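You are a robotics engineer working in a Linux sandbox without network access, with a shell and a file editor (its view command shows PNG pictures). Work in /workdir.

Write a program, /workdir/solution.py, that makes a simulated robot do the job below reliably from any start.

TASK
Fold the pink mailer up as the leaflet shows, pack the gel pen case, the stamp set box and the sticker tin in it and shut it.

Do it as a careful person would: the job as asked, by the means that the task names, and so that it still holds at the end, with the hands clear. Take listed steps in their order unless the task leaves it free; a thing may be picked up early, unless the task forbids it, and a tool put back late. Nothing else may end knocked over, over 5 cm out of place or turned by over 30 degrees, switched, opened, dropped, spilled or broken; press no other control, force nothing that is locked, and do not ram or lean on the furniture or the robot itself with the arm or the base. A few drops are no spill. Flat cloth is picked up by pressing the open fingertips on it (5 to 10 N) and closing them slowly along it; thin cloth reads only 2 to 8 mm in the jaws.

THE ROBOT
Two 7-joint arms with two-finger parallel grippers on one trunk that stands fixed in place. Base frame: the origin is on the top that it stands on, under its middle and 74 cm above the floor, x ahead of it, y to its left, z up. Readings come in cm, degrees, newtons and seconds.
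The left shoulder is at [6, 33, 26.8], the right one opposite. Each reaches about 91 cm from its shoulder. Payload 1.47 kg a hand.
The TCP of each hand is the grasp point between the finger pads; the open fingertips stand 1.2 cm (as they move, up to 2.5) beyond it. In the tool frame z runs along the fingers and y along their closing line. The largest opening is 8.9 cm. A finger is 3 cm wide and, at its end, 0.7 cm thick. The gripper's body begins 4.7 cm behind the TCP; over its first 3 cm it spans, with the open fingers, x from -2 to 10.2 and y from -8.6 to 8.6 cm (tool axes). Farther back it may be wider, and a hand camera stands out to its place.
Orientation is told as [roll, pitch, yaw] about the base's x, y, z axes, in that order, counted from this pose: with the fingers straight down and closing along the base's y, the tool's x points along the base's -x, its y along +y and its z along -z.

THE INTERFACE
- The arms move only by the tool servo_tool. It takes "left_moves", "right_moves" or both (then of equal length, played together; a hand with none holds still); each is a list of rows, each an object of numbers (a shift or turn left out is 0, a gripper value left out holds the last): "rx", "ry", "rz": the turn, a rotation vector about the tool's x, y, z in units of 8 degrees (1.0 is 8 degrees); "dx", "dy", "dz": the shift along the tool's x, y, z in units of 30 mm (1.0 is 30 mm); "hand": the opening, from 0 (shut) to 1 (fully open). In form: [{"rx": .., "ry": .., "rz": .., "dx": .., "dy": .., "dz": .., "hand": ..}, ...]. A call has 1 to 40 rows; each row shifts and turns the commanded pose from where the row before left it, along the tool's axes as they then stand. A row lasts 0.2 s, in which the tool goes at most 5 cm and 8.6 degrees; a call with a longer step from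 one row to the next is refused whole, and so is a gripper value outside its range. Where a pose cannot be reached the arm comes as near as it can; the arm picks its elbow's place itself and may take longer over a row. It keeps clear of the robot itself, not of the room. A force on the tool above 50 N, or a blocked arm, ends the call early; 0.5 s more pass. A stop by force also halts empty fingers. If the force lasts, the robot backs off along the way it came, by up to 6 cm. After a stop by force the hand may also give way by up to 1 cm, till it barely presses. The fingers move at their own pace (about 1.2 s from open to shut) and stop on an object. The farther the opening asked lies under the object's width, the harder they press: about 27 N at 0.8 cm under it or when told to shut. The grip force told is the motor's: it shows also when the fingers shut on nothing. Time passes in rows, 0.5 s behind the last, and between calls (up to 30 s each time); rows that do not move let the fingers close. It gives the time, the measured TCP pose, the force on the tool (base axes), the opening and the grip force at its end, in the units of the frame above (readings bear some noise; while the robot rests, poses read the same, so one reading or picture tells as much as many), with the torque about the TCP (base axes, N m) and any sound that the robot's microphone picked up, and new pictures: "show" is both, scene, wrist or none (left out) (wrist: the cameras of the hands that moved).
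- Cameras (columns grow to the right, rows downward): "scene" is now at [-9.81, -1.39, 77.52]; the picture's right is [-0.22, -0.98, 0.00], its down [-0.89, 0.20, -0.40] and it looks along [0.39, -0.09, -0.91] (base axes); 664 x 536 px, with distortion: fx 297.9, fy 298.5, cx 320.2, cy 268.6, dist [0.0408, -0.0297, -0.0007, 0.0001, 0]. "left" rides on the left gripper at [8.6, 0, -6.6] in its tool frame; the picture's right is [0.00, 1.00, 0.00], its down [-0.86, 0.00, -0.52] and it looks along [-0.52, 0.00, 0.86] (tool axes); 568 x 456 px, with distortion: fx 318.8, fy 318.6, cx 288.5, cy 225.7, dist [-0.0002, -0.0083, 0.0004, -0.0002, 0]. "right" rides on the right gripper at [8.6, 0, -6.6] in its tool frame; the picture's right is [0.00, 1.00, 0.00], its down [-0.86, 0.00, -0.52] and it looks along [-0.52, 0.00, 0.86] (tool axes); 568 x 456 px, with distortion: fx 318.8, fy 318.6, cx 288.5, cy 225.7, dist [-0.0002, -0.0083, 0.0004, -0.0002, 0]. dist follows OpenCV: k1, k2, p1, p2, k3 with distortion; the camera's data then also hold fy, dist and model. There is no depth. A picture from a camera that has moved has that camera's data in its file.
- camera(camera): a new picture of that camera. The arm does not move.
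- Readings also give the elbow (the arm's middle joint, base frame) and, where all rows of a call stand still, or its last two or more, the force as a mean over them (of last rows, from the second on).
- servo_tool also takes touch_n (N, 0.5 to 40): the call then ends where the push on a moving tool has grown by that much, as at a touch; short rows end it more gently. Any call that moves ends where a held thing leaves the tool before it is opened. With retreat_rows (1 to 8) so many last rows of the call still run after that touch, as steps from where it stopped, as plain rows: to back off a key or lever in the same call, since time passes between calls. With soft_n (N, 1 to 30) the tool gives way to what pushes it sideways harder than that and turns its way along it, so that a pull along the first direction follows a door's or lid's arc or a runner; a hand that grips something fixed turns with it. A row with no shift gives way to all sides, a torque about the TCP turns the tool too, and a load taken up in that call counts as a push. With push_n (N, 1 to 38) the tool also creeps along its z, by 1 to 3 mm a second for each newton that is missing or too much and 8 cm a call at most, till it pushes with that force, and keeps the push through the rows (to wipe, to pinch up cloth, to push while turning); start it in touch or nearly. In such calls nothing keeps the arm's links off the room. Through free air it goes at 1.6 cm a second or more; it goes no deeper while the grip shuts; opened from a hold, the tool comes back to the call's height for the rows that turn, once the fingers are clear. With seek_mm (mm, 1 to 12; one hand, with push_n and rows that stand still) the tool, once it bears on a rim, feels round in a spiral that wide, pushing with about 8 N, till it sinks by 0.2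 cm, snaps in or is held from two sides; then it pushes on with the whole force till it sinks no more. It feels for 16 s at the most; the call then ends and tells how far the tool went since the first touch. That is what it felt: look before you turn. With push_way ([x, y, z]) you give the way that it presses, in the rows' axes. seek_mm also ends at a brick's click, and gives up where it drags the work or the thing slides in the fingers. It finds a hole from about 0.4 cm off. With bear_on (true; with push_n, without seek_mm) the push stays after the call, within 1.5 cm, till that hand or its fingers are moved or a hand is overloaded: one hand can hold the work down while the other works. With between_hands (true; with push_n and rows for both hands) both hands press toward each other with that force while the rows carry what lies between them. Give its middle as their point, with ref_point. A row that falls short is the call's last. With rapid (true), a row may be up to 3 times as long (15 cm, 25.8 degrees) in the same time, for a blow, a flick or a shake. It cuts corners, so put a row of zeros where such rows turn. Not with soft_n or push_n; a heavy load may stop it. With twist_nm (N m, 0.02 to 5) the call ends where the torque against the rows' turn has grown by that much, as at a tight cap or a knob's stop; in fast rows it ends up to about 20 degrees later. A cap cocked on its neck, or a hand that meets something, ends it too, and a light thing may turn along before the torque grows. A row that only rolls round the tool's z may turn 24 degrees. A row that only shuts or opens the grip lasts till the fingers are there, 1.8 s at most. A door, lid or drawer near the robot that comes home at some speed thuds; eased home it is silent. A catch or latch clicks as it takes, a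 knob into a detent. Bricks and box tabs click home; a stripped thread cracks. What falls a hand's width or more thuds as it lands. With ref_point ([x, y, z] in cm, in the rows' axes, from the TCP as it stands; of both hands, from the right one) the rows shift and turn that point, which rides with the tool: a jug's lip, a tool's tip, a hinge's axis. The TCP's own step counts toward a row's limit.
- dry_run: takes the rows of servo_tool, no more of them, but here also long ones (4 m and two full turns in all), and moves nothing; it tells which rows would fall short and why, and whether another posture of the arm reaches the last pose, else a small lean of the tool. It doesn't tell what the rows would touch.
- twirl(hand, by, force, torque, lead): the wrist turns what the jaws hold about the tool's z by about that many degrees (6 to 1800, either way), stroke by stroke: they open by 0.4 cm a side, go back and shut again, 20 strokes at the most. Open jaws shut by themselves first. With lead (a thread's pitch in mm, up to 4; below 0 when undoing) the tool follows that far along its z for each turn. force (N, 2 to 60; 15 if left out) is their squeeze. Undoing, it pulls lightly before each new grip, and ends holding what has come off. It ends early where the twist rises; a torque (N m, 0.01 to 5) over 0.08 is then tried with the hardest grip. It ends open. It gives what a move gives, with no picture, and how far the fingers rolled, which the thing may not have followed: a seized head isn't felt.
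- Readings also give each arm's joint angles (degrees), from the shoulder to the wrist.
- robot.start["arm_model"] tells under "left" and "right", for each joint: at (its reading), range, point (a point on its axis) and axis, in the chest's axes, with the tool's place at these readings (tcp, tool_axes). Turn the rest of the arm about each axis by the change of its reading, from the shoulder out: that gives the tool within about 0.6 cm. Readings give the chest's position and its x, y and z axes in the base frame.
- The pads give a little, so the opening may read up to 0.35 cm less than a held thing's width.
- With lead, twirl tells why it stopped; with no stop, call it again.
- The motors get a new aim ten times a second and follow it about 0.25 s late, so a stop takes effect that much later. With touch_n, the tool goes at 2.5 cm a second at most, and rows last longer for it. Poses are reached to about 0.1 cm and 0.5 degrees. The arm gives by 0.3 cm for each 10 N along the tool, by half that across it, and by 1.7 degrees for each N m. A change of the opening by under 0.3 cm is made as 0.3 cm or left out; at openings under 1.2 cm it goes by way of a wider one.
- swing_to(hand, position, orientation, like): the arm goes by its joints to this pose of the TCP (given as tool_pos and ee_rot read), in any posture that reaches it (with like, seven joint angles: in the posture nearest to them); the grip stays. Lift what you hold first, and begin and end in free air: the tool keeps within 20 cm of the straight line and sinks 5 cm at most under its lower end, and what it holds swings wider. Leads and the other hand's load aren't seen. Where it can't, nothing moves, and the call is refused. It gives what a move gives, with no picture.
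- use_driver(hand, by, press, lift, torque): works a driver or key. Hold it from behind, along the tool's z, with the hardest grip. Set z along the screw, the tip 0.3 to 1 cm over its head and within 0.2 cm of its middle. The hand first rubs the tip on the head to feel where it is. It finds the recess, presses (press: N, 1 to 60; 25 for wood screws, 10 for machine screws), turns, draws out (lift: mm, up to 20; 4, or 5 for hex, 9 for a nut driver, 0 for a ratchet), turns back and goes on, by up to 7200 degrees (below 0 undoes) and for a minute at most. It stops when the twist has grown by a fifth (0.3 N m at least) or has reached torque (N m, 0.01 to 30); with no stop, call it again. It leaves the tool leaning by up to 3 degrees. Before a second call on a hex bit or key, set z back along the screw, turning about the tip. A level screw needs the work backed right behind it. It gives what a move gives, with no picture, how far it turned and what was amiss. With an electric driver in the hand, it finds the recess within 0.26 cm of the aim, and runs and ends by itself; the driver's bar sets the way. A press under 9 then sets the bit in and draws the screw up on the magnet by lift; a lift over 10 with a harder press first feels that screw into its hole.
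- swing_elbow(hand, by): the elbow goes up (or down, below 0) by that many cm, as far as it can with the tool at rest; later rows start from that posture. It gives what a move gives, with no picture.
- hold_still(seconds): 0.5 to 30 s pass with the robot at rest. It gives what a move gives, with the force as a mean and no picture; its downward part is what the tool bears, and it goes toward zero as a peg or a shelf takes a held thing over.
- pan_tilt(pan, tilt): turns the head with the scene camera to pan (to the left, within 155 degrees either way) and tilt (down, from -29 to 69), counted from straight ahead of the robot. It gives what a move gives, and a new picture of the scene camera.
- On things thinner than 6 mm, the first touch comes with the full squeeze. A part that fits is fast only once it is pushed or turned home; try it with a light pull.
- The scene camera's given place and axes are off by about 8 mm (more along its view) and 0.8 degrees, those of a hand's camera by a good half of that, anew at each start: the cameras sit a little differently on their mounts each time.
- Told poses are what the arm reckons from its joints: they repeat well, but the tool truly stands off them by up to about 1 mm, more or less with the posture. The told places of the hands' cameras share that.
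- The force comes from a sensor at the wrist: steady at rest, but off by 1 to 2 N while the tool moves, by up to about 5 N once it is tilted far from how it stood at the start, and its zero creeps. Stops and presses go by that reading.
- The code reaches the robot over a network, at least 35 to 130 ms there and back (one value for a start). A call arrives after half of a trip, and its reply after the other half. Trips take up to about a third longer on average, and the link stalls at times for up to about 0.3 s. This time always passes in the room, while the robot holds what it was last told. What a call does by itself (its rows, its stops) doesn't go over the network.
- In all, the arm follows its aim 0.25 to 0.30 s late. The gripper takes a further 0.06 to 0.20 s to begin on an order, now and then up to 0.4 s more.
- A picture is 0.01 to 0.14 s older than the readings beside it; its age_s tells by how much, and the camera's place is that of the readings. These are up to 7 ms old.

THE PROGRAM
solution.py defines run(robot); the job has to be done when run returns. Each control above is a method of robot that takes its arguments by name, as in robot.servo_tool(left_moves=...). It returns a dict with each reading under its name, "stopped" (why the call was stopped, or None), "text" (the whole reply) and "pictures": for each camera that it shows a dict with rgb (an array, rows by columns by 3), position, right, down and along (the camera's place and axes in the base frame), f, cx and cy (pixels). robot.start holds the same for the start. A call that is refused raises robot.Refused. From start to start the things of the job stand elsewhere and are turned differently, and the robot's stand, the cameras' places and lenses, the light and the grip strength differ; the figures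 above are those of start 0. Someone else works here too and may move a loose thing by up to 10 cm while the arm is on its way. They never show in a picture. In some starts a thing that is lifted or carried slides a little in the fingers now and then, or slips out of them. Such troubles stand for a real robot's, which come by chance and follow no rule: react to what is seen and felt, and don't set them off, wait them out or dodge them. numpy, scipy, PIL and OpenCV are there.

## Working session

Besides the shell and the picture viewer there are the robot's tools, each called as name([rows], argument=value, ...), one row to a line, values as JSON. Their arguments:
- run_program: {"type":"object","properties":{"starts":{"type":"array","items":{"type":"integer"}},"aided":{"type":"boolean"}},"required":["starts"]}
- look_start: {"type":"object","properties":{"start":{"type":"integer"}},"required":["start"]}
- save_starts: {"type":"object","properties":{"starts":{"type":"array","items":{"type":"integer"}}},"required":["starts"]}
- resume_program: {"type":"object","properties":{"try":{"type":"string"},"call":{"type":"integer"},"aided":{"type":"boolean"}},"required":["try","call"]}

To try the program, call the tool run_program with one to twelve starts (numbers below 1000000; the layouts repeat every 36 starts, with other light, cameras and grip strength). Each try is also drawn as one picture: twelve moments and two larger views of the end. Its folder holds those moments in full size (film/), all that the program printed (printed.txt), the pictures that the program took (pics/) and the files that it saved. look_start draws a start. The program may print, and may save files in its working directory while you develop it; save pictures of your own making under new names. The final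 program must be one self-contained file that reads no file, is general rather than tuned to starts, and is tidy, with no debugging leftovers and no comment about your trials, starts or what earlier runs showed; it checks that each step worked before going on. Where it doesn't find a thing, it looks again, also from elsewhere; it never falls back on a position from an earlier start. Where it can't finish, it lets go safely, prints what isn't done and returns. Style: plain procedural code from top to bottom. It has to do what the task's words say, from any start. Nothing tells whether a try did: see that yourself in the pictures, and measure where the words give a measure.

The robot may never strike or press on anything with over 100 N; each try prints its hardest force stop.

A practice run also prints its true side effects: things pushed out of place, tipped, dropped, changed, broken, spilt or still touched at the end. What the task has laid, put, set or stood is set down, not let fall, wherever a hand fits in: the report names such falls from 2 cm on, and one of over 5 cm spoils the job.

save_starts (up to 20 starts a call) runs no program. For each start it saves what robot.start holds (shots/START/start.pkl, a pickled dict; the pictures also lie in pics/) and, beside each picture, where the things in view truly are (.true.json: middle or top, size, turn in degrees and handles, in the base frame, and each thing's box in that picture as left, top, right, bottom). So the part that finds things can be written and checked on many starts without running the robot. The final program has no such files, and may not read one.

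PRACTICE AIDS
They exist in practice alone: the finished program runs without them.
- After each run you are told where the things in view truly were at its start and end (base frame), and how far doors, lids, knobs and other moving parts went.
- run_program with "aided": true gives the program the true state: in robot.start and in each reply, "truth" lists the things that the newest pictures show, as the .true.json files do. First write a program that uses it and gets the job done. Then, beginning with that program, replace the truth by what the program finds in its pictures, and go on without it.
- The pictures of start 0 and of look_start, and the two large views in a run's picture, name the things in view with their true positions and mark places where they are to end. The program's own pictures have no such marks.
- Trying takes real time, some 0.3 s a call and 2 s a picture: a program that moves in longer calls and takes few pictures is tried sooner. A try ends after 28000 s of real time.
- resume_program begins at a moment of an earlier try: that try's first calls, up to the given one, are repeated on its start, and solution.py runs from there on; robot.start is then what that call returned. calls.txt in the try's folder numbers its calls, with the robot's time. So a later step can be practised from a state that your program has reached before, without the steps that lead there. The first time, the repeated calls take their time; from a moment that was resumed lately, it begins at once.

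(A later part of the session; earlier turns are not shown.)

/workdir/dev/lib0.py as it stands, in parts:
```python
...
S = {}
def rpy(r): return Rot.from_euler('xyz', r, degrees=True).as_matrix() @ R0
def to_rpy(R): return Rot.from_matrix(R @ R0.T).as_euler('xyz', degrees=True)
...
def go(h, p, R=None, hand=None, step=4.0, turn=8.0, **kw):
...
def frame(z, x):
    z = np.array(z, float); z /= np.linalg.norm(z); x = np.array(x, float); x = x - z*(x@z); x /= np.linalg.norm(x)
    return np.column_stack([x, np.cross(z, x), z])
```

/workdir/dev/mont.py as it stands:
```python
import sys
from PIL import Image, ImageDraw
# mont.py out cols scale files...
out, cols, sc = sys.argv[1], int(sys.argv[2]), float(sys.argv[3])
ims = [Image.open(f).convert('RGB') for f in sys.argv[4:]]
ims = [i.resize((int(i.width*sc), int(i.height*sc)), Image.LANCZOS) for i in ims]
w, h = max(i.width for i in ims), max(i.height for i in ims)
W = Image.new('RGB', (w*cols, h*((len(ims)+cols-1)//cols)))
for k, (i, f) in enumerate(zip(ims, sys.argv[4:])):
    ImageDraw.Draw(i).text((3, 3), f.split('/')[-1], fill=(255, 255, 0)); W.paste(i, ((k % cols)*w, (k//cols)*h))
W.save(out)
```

View /workdir/v/a.png

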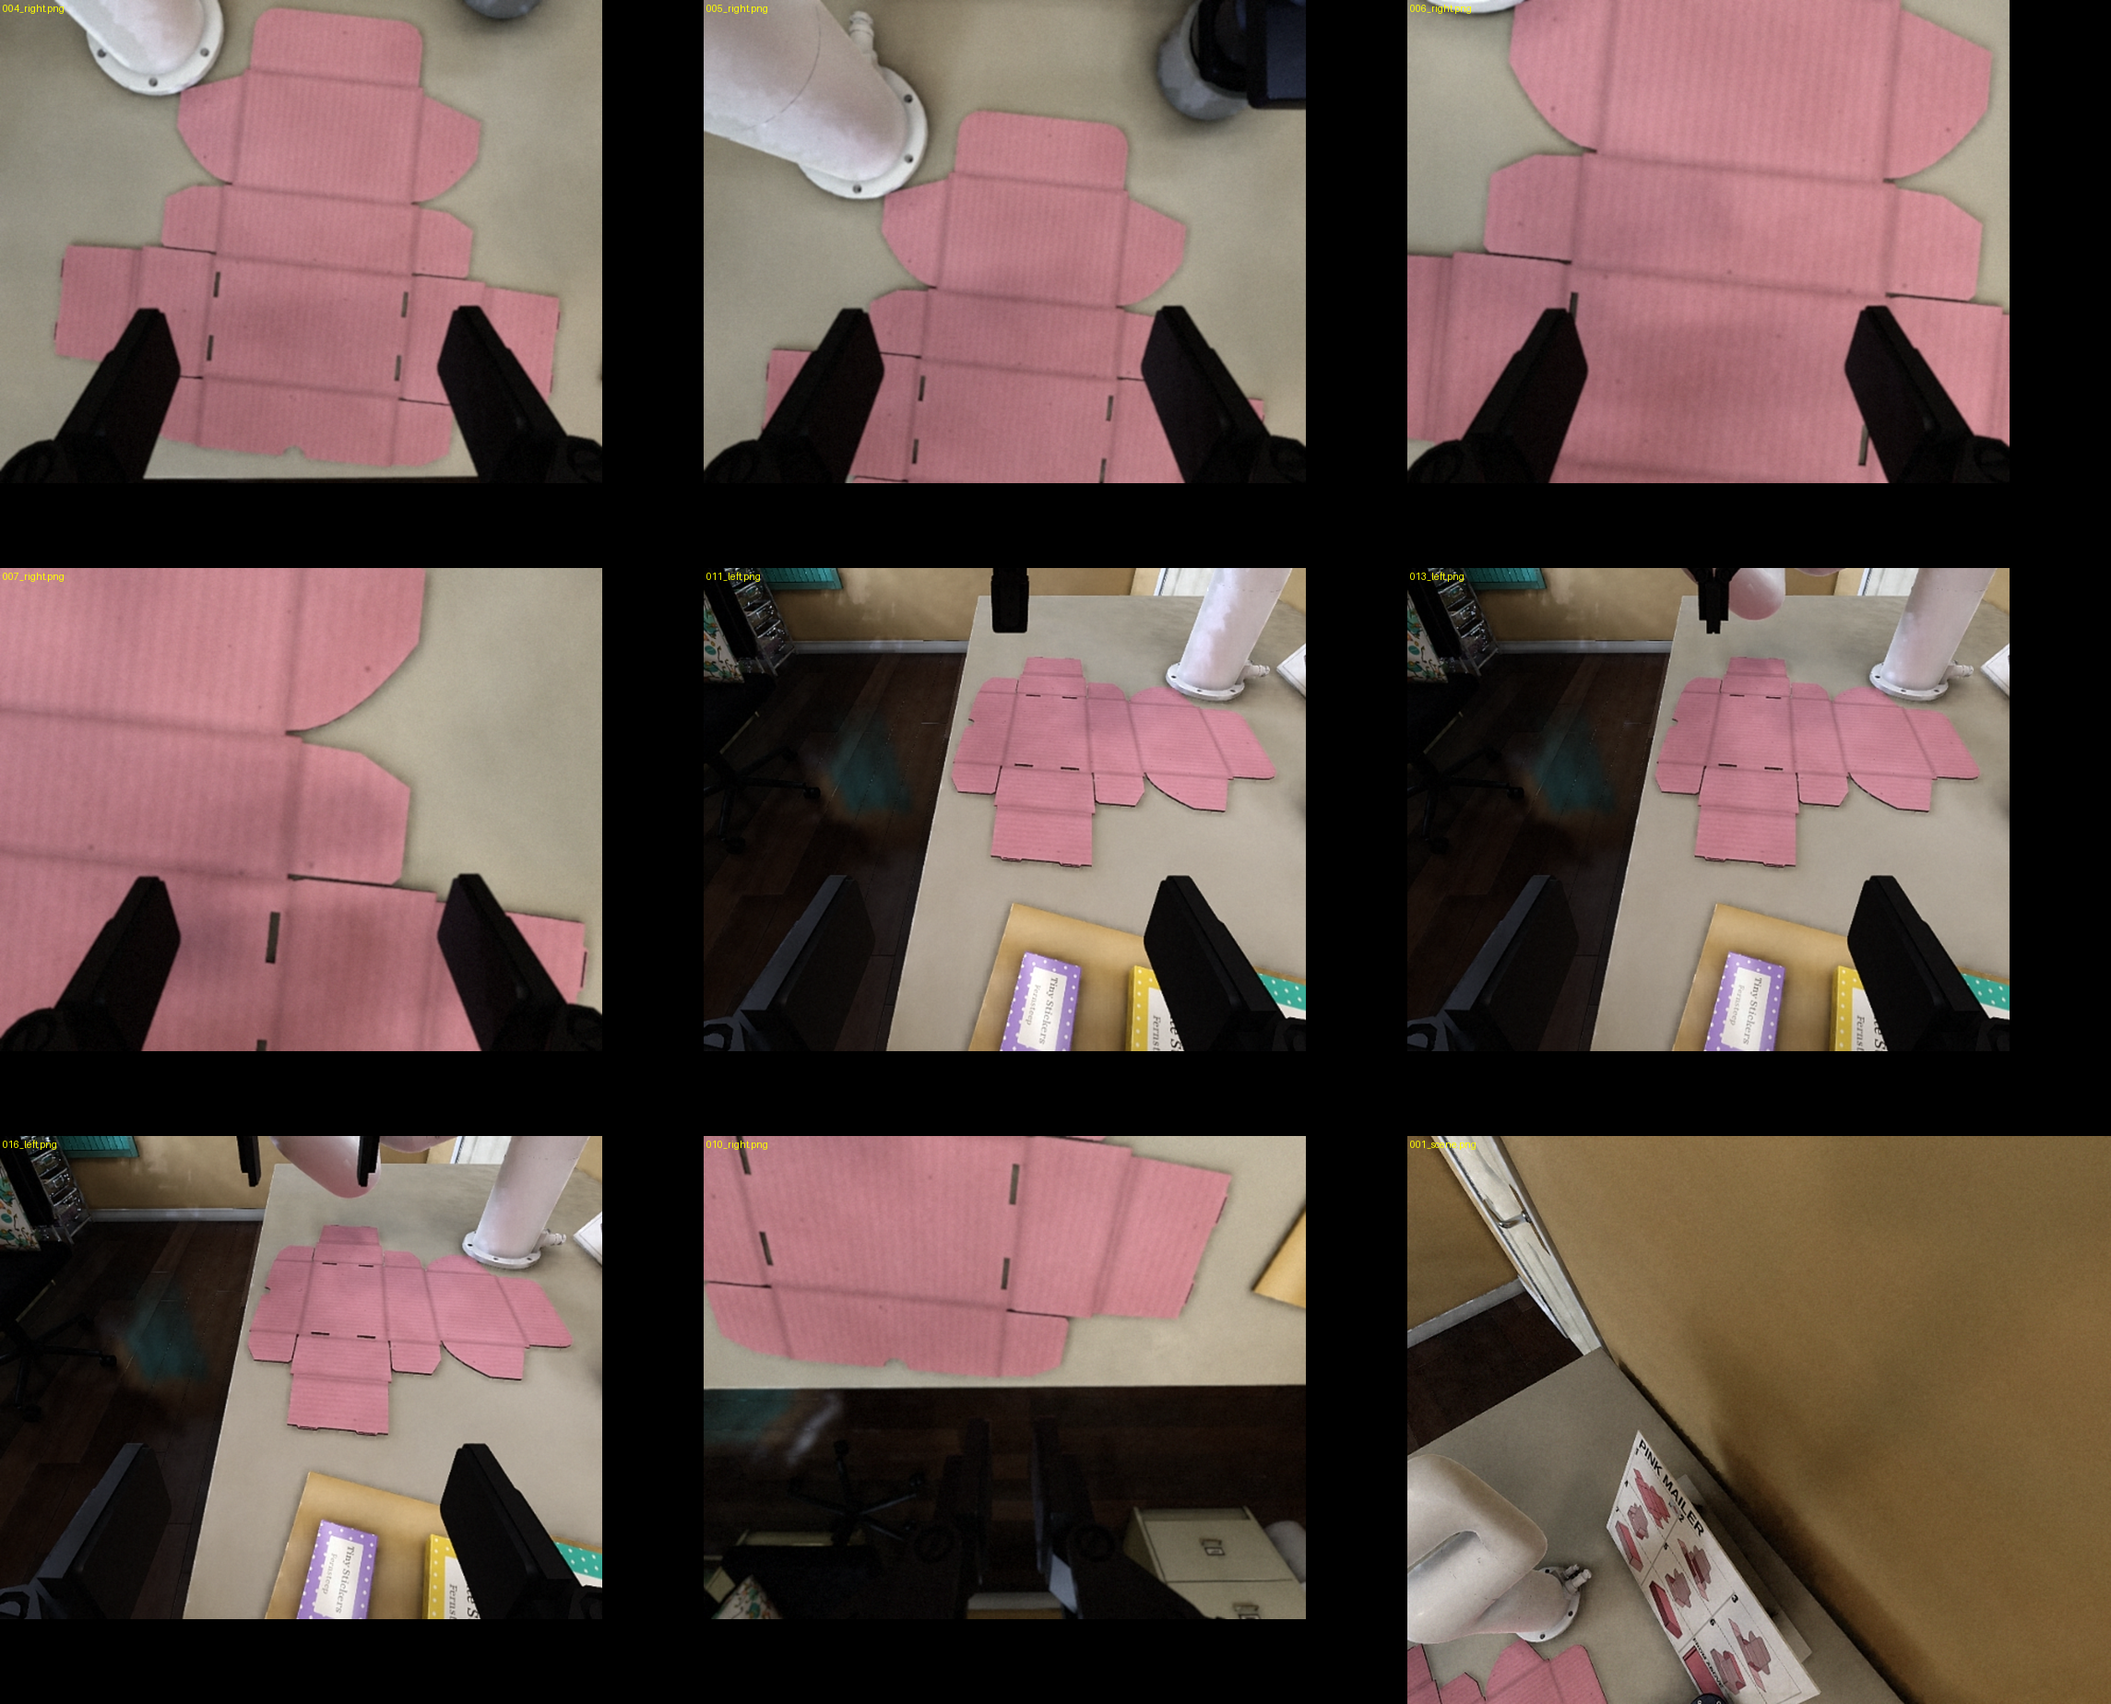

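```bash
cd /workdir/dev && cat >> lib0.py <<'EOF'
CAM_P = np.array([8.6, 0, -6.6])
CAM_R = np.column_stack([[0, 1, 0], [-0.857, 0, -0.516], [-0.516, 0, 0.857]])
def cam_pose(eye, target, down):
    a = np.array(target, float) - eye; a /= np.linalg.norm(a)
    d = np.array(down, float); d = d - a*(d@a); d /= np.linalg.norm(d)
    Rc = np.column_stack([np.cross(d, a), d, a])
    R = Rot.from_matrix(Rc @ CAM_R.T).as_matrix()
    return np.array(eye, float) - R @ CAM_P, R
def swing(h, p, R, **kw):
    try:
        S['r'] = S['robot'].swing_to(hand=h, position=[float(x) for x in p], orientation=[float(x) for x in to_rpy(R)], **kw)
    except S['robot'].Refused as e:
        print('refused', e); return False
    r = S['r']
    print(h, 'swing', np.round(p, 2), 'at', r[h+'_tool_pos'], r[h+'_ee_rot'], r['stopped'], r[h+'_joint angles'])
    return True
EOF
cat > e2.py <<'EOF'
def run(robot):
    S['robot'] = robot; S['r'] = robot.start
    c = np.array([30.8, -66.5, 14.3]); n = np.array([np.cos(np.radians(46))*0.94, np.sin(np.radians(46))*0.94, 0.34]); u = np.array([-n[1], n[0], 0])/0.94
    for eye, tg in [(c+n*33, c-[0,0,4]), (c+n*21+u*9+[0,0,3], c+u*9+[0,0,0]), (c+n*21-u*9+[0,0,3], c-u*9+[0,0,0]), (c+n*21+u*7+[0,0,-1], c+u*7+[0,0,-7]), (c+n*21-u*7+[0,0,-1], c-u*7+[0,0,-7])]:
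        p, R = cam_pose(eye, tg, [0, 0, -1])
        swing('right', p, R)
        robot.camera(camera='right')
    swing('right', [50, -15, 22], rpy([0, 0, 0]))
    p, R = cam_pose(np.array([50, 18, 30]), [50, -15, 27], [0, 0, -1])
    swing('left', p, R)
    robot.camera(camera='left')
    swing('right', [50, -15, 22], rpy([0, 0, -90]))
    for hd in [1, 0.5, 0]:
        go('right', [50, -15, 22], hand=hd); robot.hold_still(seconds=1)
        robot.camera(camera='left')
EOF
cat lib0.py e2.py > ../solution.py
```

```text
(no output)
```

run_program(starts=[3])

```text
start 3: the program ran to its end; ended at 21 s after 23 calls; force stops 0; side effects: none; picture: runs/005_start3/film.png
truly, at the start (base frame, cm): pink mailer middle [67.9, -43.8, 0.2], turned 106.0 degrees; gel pen case middle [46.7, -25.8, 1.4], turned 169.0 degrees; pink mailer inside top [67.5, -44.0, 0.3], turned 106.0 degrees; stamp set box middle [48.3, -17.5, 1.5], turned 169.0 degrees; sticker tin middle [50.0, -9.1, 1.4], turned 169.0 degrees; pink mailer lid middle [50.6, -48.8, 0.2], turned to -0.0 degrees (shut 90.0, open 0.0); pink mailer tuck flap middle [42.3, -51.2, 0.2], turned to -0.0 degrees (shut 90.0, open 0.0); pink mailer right lid wing middle [47.5, -38.3, 0.2], turned to 0.0 degrees (shut 90.0, open 0.0); pink mailer back wall middle [59.2, -46.4, 0.2], turned to -0.0 degrees (shut 90.0, open 0.0); pink mailer left lid wing middle [53.6, -59.3, 0.2], turned to 0.0 degrees (shut 90.0, open 0.0); pink mailer right back ear middle [56.0, -35.0, 0.2], turned to 0.0 degrees (shut 90.0, open 0.0); mailer leaflet middle [30.8, -66.5, 13.3], turned 136.0 degrees; order board middle [48.3, -17.5, 0.3], turned 169.0 degrees; pink mailer left back ear middle [62.6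, -57.7, 0.2], turned to 0.0 degrees (shut 90.0, open 0.0); pink mailer right outer wall middle [64.3, -31.4, 0.2], turned to -0.0 degrees (shut 90.0, open 0.0); pink mailer right inner wall middle [62.3, -24.4, 0.2], turned to 0.0 degrees (shut 90.0, open 0.0)
truly, at the end (base frame, cm): pink mailer middle [67.9, -43.8, 0.2], turned 106.0 degrees; gel pen case middle [46.7, -25.8, 1.4], turned 169.0 degrees; pink mailer inside top [67.5, -44.0, 0.3], turned 106.0 degrees; stamp set box middle [48.3, -17.5, 1.5], turned 169.0 degrees; sticker tin middle [50.0, -9.1, 1.4], turned 169.0 degrees; order board middle [48.3, -17.5, 0.3], turned 169.0 degrees; pink mailer right inner wall middle [62.3, -24.4, 0.2], turned to 0.0 degrees (shut 90.0, open 0.0); pink mailer right wall top middle [63.3, -27.9, 0.2], turned to 0.0 degrees (shut 90.0, open 0.0); pink mailer right back ear middle [56.0, -35.0, 0.2], turned to 0.0 degrees (shut 90.0, open 0.0); pink mailer right outer wall middle [64.3, -31.4, 0.2], turned to -0.0 degrees (shut 90.0, open 0.0); pink mailer right lid wing middle [47.5, -38.3, 0.2], turned to 0.0 degrees (shut 90.0, open 0.0); pink mailer right front ear middle [73.3, -30.0, 0.2], turned to -0.0 degrees (shut 90.0, open 0.0); burnisher middle [30.0, 14.5, 1.2], turned 139.0 degrees; pink mailer back wall middle [59.2, -46.4, 0.2], turned to -0.0 degrees (shut 90.0, open 0.0); pink mailer lid middle [50.6, -48.8, 0.2], turned to -0.0 degrees (shut 90.0, open 0.0); pink mailer front wall middle [76.6, -41.3, 0.2], turned to 0.0 degrees (shut 90.0, open 0.0)
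truly, parts that move: pink mailer lid turns from 90 (shut) to 0 (open) degrees: -0 at the start, -0 to -0 on the way, -0 at the end; pink mailer tuck flap turns from 90 (shut) to 0 (open) degrees: -0 at the start, -0 to -0 on the way, -0 at the end; pink mailer right lid wing turns from 90 (shut) to 0 (open) degrees: 0 at the start, 0 to 0 on the way, 0 at the end; pink mailer back wall turns from 90 (shut) to 0 (open) degrees: -0 at the start, -0 to -0 on the way, -0 at the end; pink mailer left lid wing turns from 90 (shut) to 0 (open) degrees: 0 at the start, 0 to 0 on the way, 0 at the end; pink mailer right back ear turns from 90 (shut) to 0 (open) degrees: 0 at the start, 0 to 0 on the way, 0 at the end; pink mailer left back ear turns from 90 (shut) to 0 (open) degrees: 0 at the start, 0 to 0 on the way, 0 at the end; pink mailer right outer wall turns from 90 (shut) to 0 (open) degrees: -0 at the start, -0 to -0 on the way, -0 at the end
right swing [ 47.27 -49.45  17.52] at [47.31, -49.42, 17.51] [-176.8, 85.2, -130.7] None [14.0, 52.6, -12.9, 84.6, -48.2, 120.2, 141.5]
right swing [ 33.06 -51.2   16.3 ] at [33.02, -51.18, 16.32] [179.2, 86.1, -134.9] None [29.4, 36.0, -28.7, 122.1, -41.0, 102.6, 151.0]
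right swing [ 46.01 -63.71  16.3 ] at [45.96, -63.76, 16.28] [-178.9, 86.2, -133.0] None [19.4, 60.3, -41.2, 89.3, -41.8, 95.2, 130.3]
right swing [ 35.17 -51.9   11.55] at [35.12, -51.86, 11.52] [-3.3, 87.4, 42.7] None [47.4, 53.1, -49.9, 119.5, -24.6, 85.7, 138.2]
right swing [ 45.24 -61.63  11.55] at [45.28, -61.6, 11.55] [-5.1, 87.3, 40.6] None [27.4, 66.2, -49.2, 92.5, -27.6, 87.0, 128.1]
right swing [ 50 -15  22] at [50.0, -14.95, 22.01] [-0.2, 0.0, 0.1] None [101.0, 42.1, -96.3, 113.3, 42.9, 76.9, 170.5]
refused it found no way there; nothing moved
refused it found no way there; nothing moved
right want [ 50 -15  22] at [50.02, -14.98, 21.98] [-0.3, 0.1, 0.2] F [0.2, 0.4, 0.4] w 8.89 None [100.8, 42.1, -96.2, 113.2, 42.9, 77.0, 170.4]
right want [ 50 -15  22] at [49.99, -15.02, 22.0] [0.1, 0.0, 0.2] F [0.3, -0.1, 0.0] w 4.44 None [100.9, 41.9, -96.4, 113.5, 43.1, 76.8, 170.2]
right want [ 50 -15  22] at [49.99, -15.02, 21.99] [0.1, 0.0, 0.2] F [0.2, -0.2, 0.3] w 0.0 None [100.9, 41.9, -96.4, 113.5, 43.1, 76.8, 170.2]
```

```bash
cd /workdir/runs/005_start3/pics; ls | grep png | tr '\n' ' '; python3 /workdir/dev/mont.py /workdir/v/a.png 2 1.7 004_right.png 006_right.png 008_right.png 010_right.png
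```

```text
000_left.png 000_right.png 000_scene.png 002_right.png 004_right.png 007_right.png 009_right.png 011_right.png 015_left.png 019_left.png 023_left.png 026_left.png Traceback (most recent call last):
  File "/workdir/dev/mont.py", line 5, in <module>
    ims = [Image.open(f).convert('RGB') for f in sys.argv[4:]]
           ~~~~~~~~~~^^^
    fp = builtins.open(filename, "rb")
FileNotFoundError: [Errno 2] No such file or directory: '006_right.png'
```

View /workdir/v/a.png

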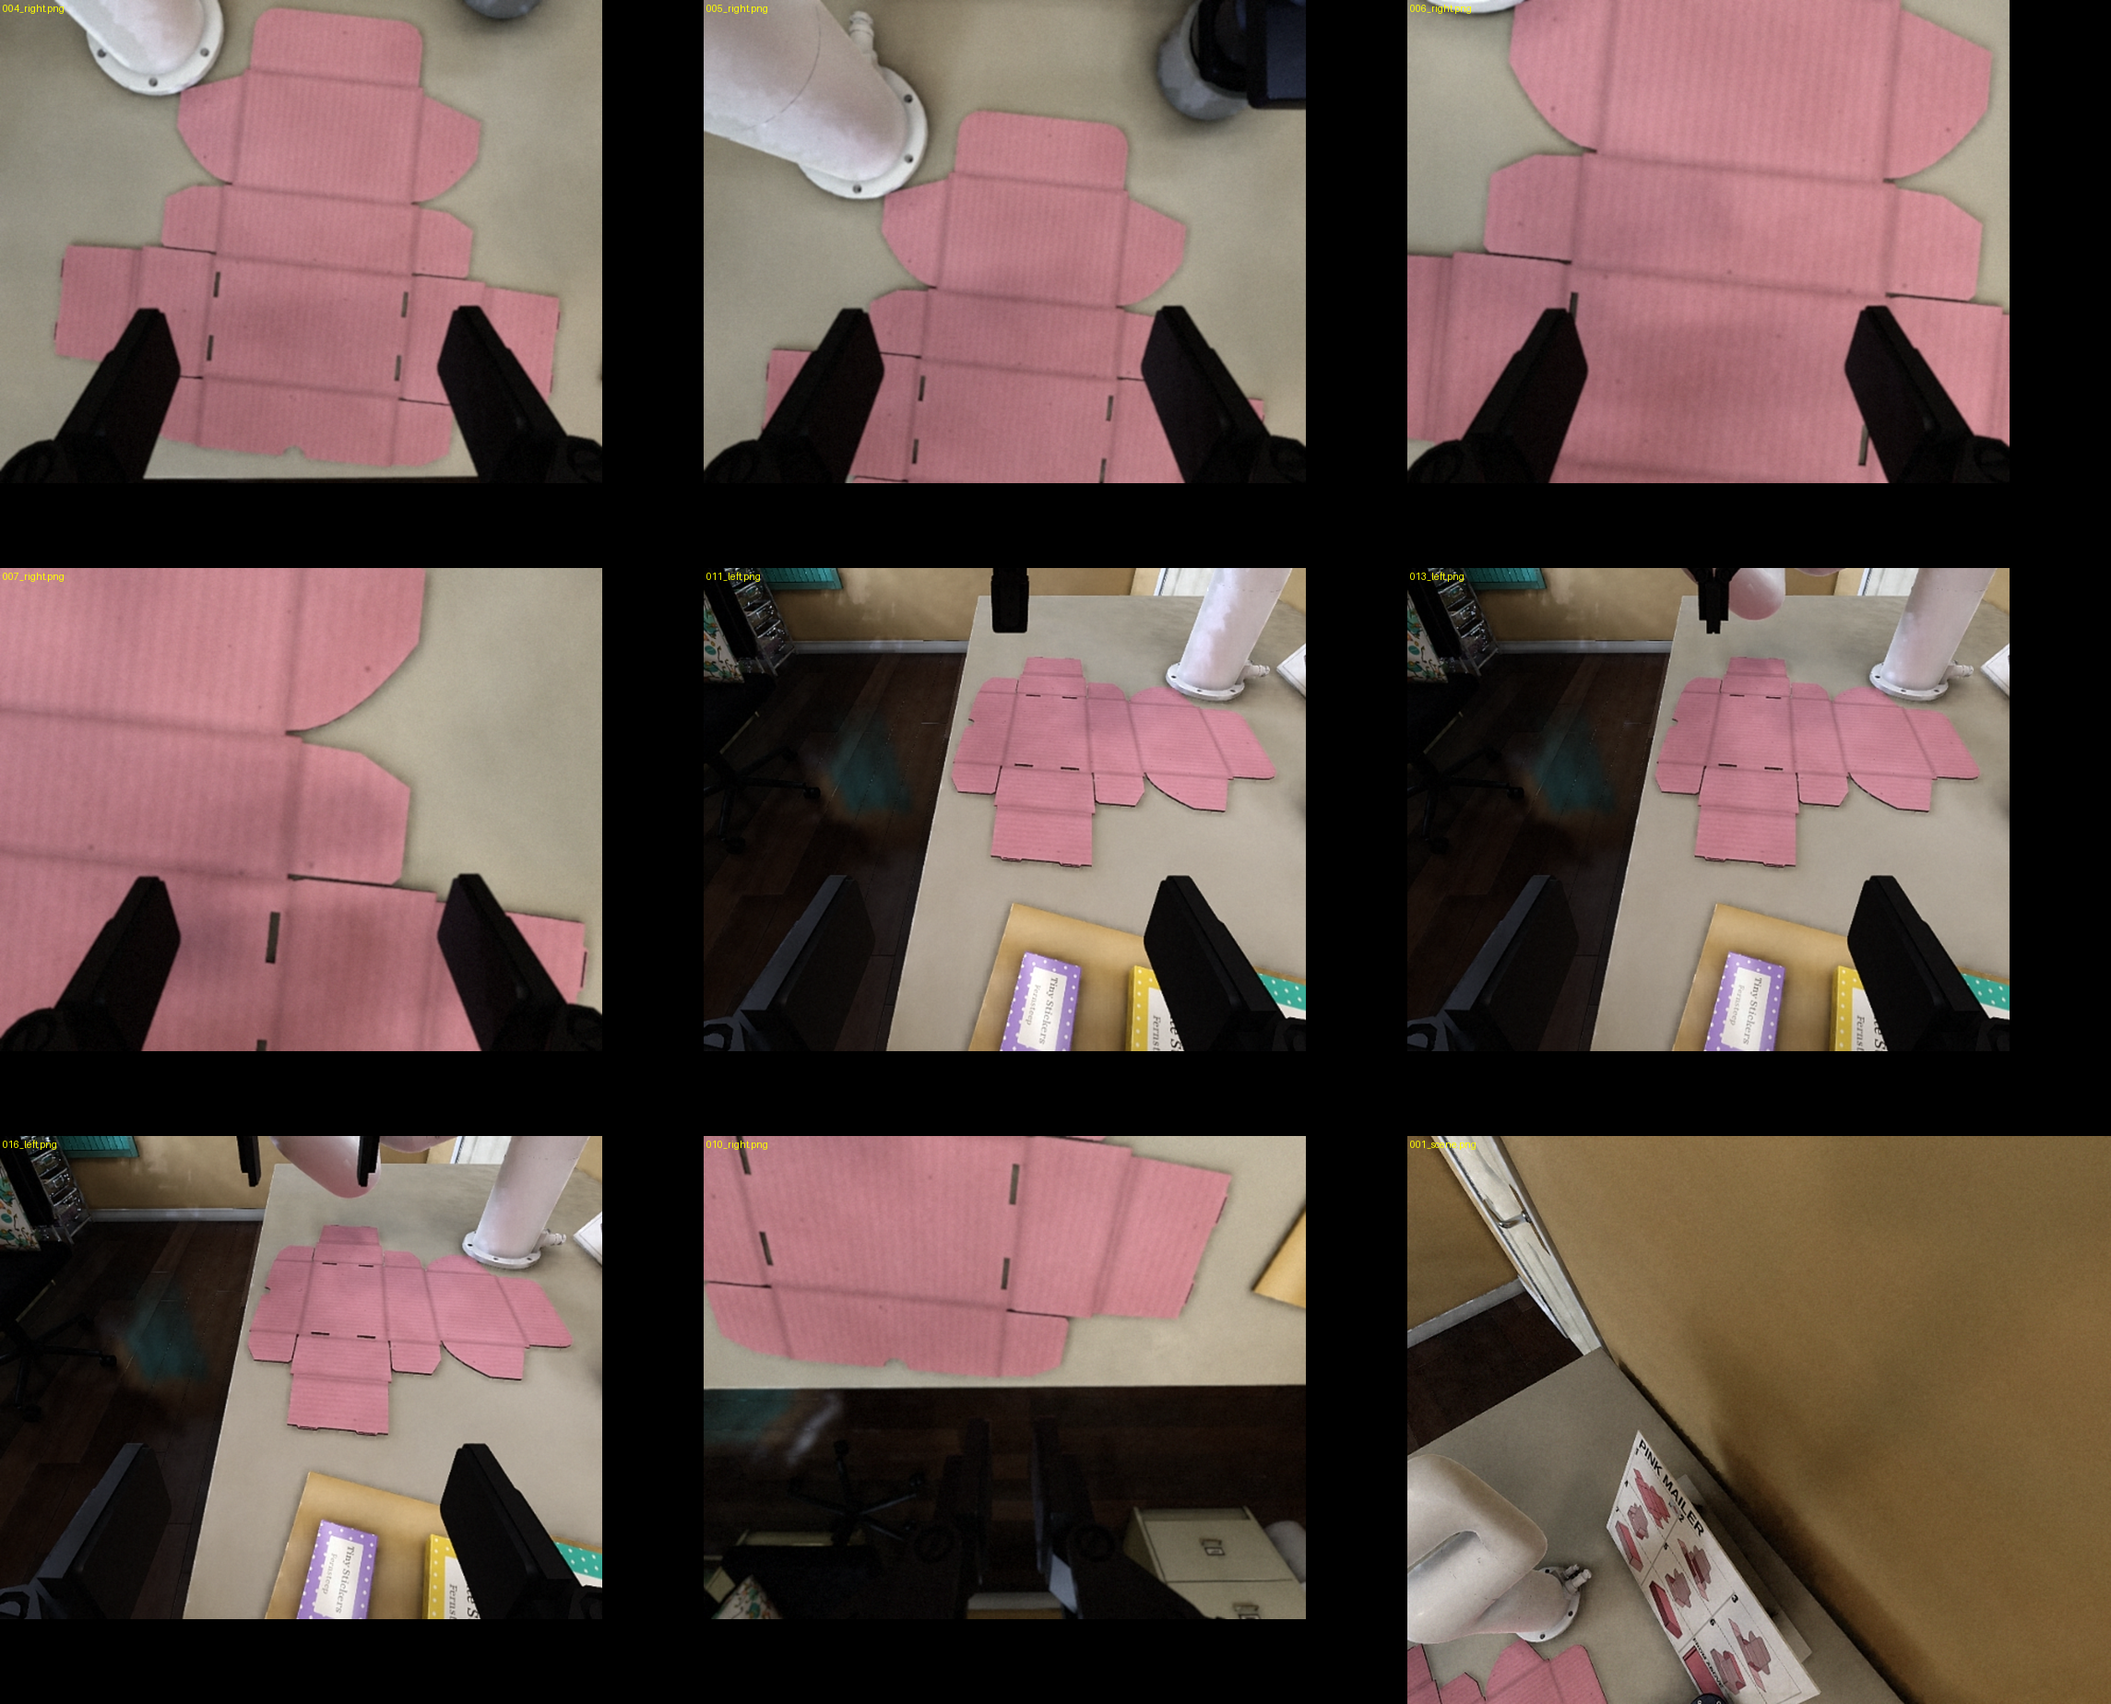

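```bash
cd /workdir/runs/005_start3/pics; rm /workdir/v/a.png; python3 /workdir/dev/mont.py /workdir/v/a.png 2 1.5 004_right.png 007_right.png 009_right.png 011_right.png
```

```text
(no output)
```

View /workdir/v/a.png

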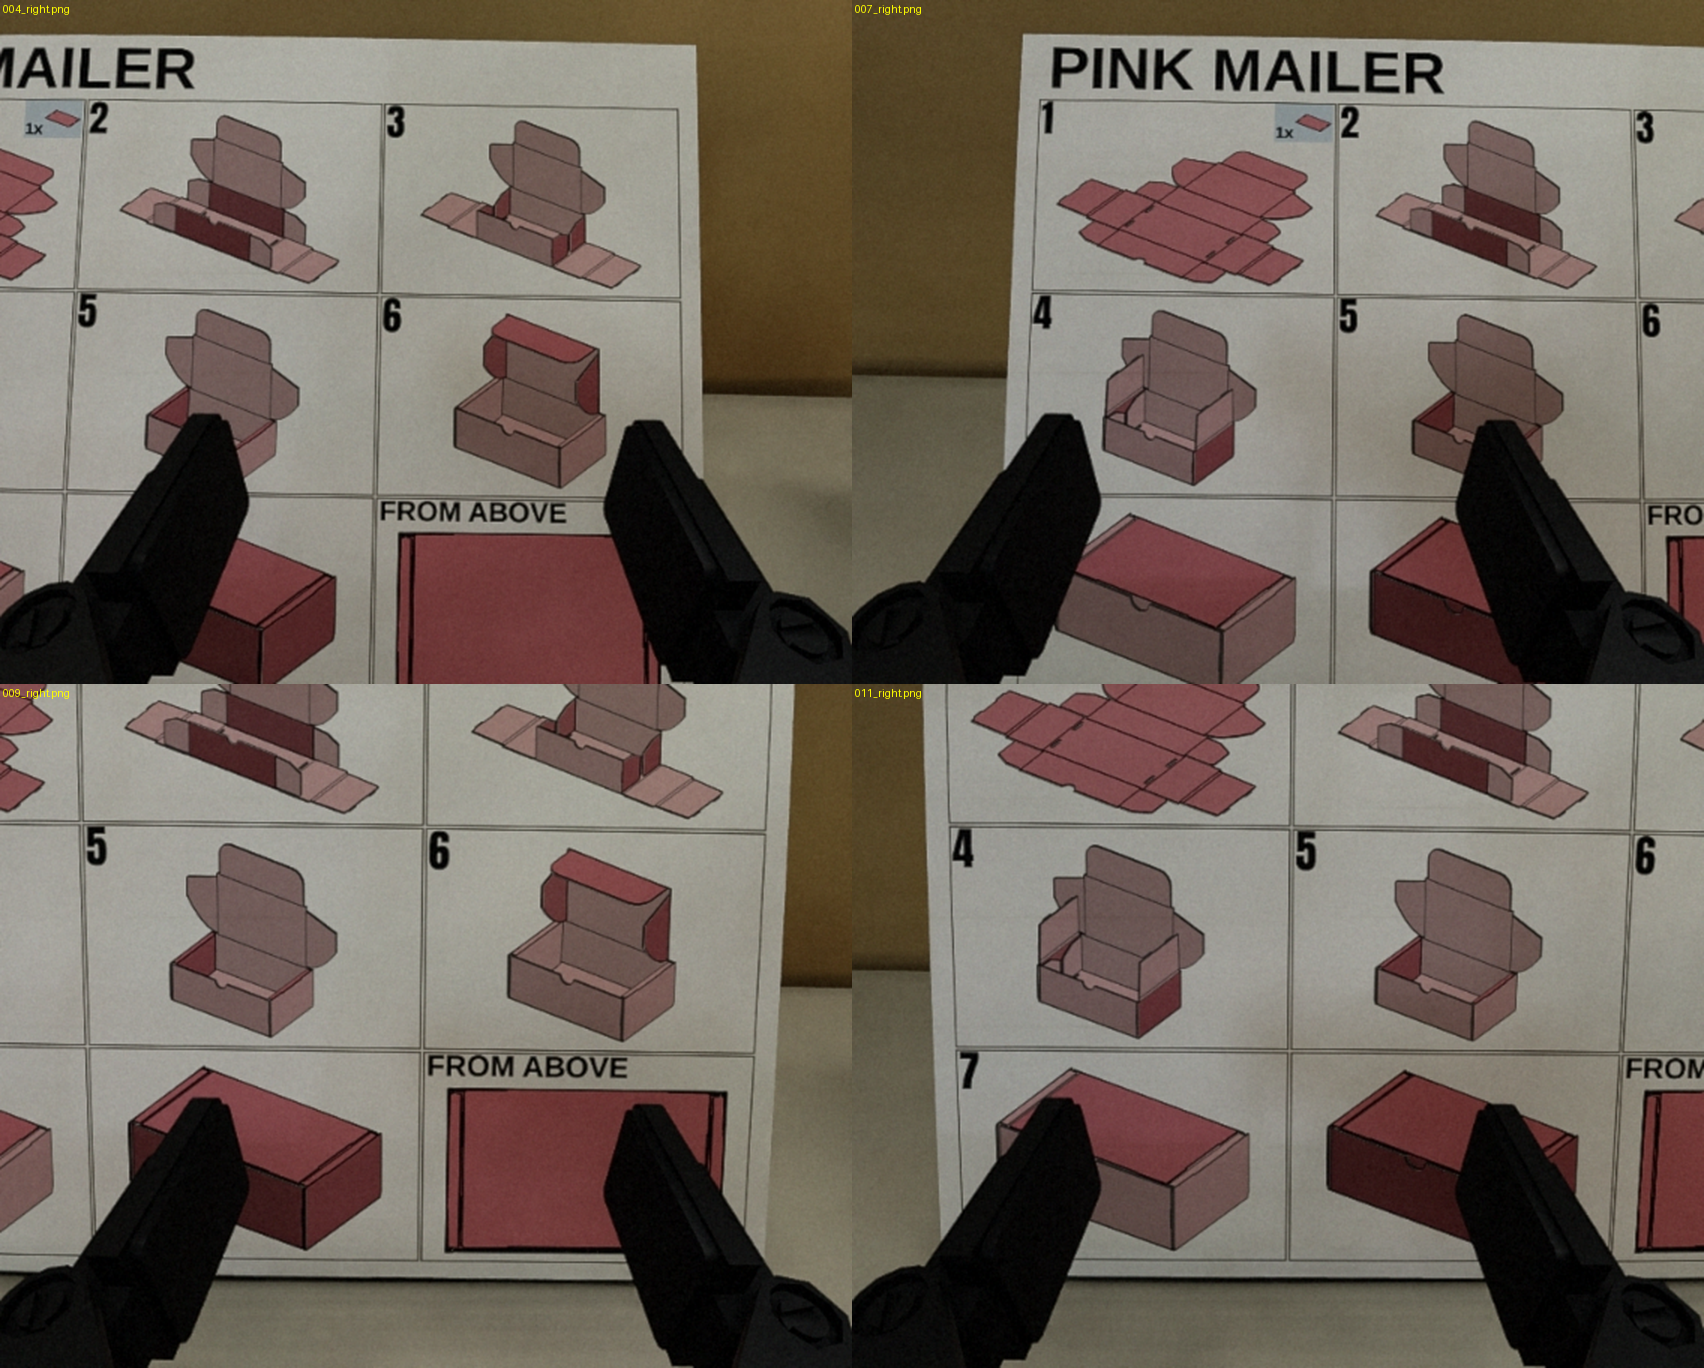

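```bash
cd /workdir; ls runs/004_start1/pics | head -20; cat runs/004_start1/pics/004_right.json; cat > dev/ortho.py <<'EOF'
import json, numpy as np, cv2
def load(f):
    c = json.load(open(f[:-4]+'.json')); c['rgb'] = cv2.imread(f)[..., ::-1].copy(); return c
def project(c, P):
    d = np.asarray(P, float) - np.array(c['position'])
    z = d @ np.array(c['along']); x = d @ np.array(c['right'])/z; y = d @ np.array(c['down'])/z
    k1, k2, p1, p2, k3 = c.get('dist', [0]*5); r2 = x*x+y*y; g = 1+k1*r2+k2*r2*r2+k3*r2**3
    return np.stack([c['cx']+c['f']*(x*g+2*p1*x*y+p2*(r2+2*x*x)), c['cy']+c.get('fy', c['f'])*(y*g+p1*(r2+2*y*y)+2*p2*x*y)], -1)
def ortho(c, cen, yaw, xr, yr, s, z=0.3):
    a = np.radians(yaw); X, Y = np.meshgrid(np.arange(xr[0], xr[1], 1/s), np.arange(yr[1], yr[0], -1/s))
    P = np.stack([cen[0]+X*np.cos(a)-Y*np.sin(a), cen[1]+X*np.sin(a)+Y*np.cos(a), X*0+z], -1)
    u = project(c, P).astype(np.float32)
    return cv2.remap(c['rgb'], u[..., 0], u[..., 1], cv2.INTER_CUBIC)
EOF
cd dev; python3 -c "
from ortho import *
c=load('../runs/004_start1/pics/004_right.png')
s=28
im=ortho(c,[34.3,-18.9],-6.2,(-32,14),(-26,26),s)
for x in range(-32,14,2):
    cv2.line(im,((x+32)*s,0),((x+32)*s,im.shape[0]),(0,255,255) if x%10==0 else (120,160,160),1); cv2.putText(im,str(x),((x+32)*s+2,12),0,0.4,(255,255,0))
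for y in range(-26,26,2):
    cv2.line(im,(0,(26-y)*s),(im.shape[1],(26-y)*s),(0,255,255) if y%10==0 else (120,160,160),1); cv2.putText(im,str(y),(2,(26-y)*s-2),0,0.4,(255,255,0))
cv2.imwrite('../v/a.png',im[...,::-1])
"
```

```text
000_left.json
000_left.png
000_right.json
000_right.png
000_scene.json
000_scene.png
001_scene.json
001_scene.png
002_scene.json
002_scene.png
003_right.json
003_right.png
003_scene.json
003_scene.png
004_right.json
004_right.png
004_scene.json
004_scene.png
005_right.json
005_right.png
{"position": [25.98, -18.89, 32.21], "right": [-0.0023, 1.0, -0.0001], "down": [1.0, 0.0023, 0.0004], "along": [0.0004, -0.0001, -1.0], "f": 318.8, "cx": 288.5, "cy": 225.7, "fy": 318.6, "dist": [-0.0002, -0.0083, 0.0004, -0.0002, 0], "model": "radial", "age_s": 0.03}
```

View /workdir/v/a.png

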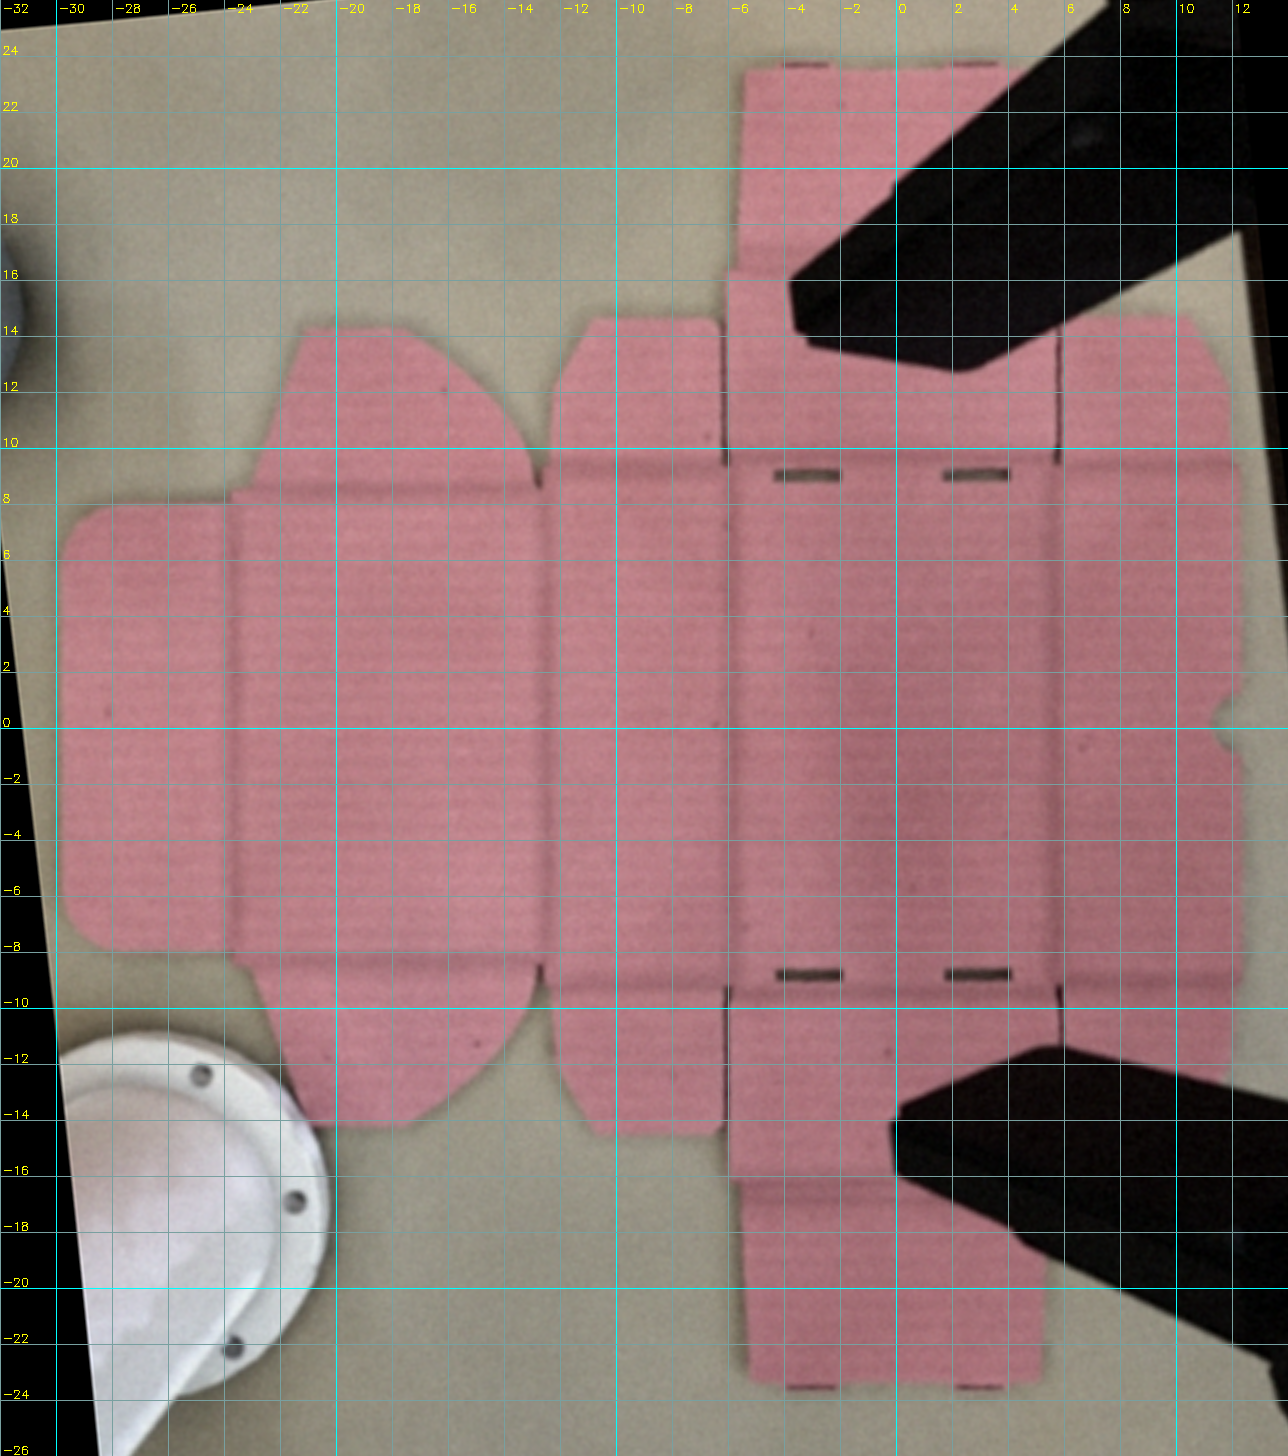

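```bash
cd /workdir/dev && cat >> lib0.py <<'EOF'
def still(h, n=2, hand=None, **kw):
    row = {'dx': 0.0} if hand is None else {'hand': float(hand)}
    S['r'] = S['robot'].servo_tool(**{h+'_moves': [row]*n}, **kw); return S['r']
def rep(tag=''):
    r = S['r']
    print(tag, 't', r['time'], *[f"| {h[0]} {r[h+'_tool_pos']} {r[h+'_ee_rot']} F{r[h+'_wrist_force']} w{r[h+'_gripper_width']}" for h in ('left', 'right')], r['stopped'])
SHORT = {'front wall': 'F', 'back wall': 'B', 'lid': 'lid', 'tuck flap': 'tuck'}
def truth(tag=''):
    T = {t['name']: t for t in S['r'].get('truth', [])}
    m = T.get('pink mailer')
    a = {n[12:].replace('left ', 'L').replace('right ', 'R').replace(' wall', '').replace('wall ', '').replace('front ear', 'fe').replace('back ear', 'be').replace('lid wing', 'wing'): t['now'] for n, t in T.items() if 'now' in t}
    print('   T', tag, m and (m['centre'], m['yaw'], m['tilt']), ' '.join(f'{k}={v:.0f}' for k, v in sorted(a.items())))
    return T
EOF
cat > e3.py <<'EOF'
def run(robot):
    S['robot'] = robot; S['r'] = robot.start
    a = np.radians(-6.2); U = np.array([np.cos(a), np.sin(a), 0]); V = np.array([-np.sin(a), np.cos(a), 0]); Z = np.array([0, 0, 1.0]); C = np.array([34.3, -18.9, 0])
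    M = lambda u, v, z: C+u*U+v*V+z*Z
    go('right', M(13, -14, 12), frame(-Z, -V), hand=0)
    for i in range(3): still('right', 1, hand=0); rep()
    p = M(9.5, -20, 0)
    go('right', p+Z*3.5)
    go('right', p+Z*2.0, touch_n=3, step=0.1); print(S['r']['text'])
    for i in range(3): still('right', 2); rep()
    r = robot.servo_tool(right_moves=[{'dz': 0.05}]); S['r'] = r; rep('push1.5mm')
    for i in range(3): still('right', 2); rep()
    r = robot.servo_tool(right_moves=[{'dz': 0.05}]); S['r'] = r; rep('push1.5mm')
    for i in range(3): still('right', 2); rep()
    S['r'] = robot.hold_still(seconds=3); rep('hold')
    go('right', p+Z*8)
    p, R = cam_pose(M(10, 12, 12), M(9.5, -20, 12), [0, 0, -1])
    go('left', p, R, show='wrist')
    go('right', M(9.5, -18, 8), frame(-Z, -U)); robot.camera(camera='left')
    go('right', M(9.5, -18, 8), frame(-Z, -V), hand=0.5); still('right', 3); robot.camera(camera='left')
    go('right', M(9.5, -18, 8), frame(-Z, -V), hand=1); still('right', 3); robot.camera(camera='left')
    go('right', M(9.5, -18, 8), frame(-Z, -V), hand=0); still('right', 6); robot.camera(camera='left')
EOF
cat lib0.py e3.py > ../solution.py
```

```text
(no output)
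```

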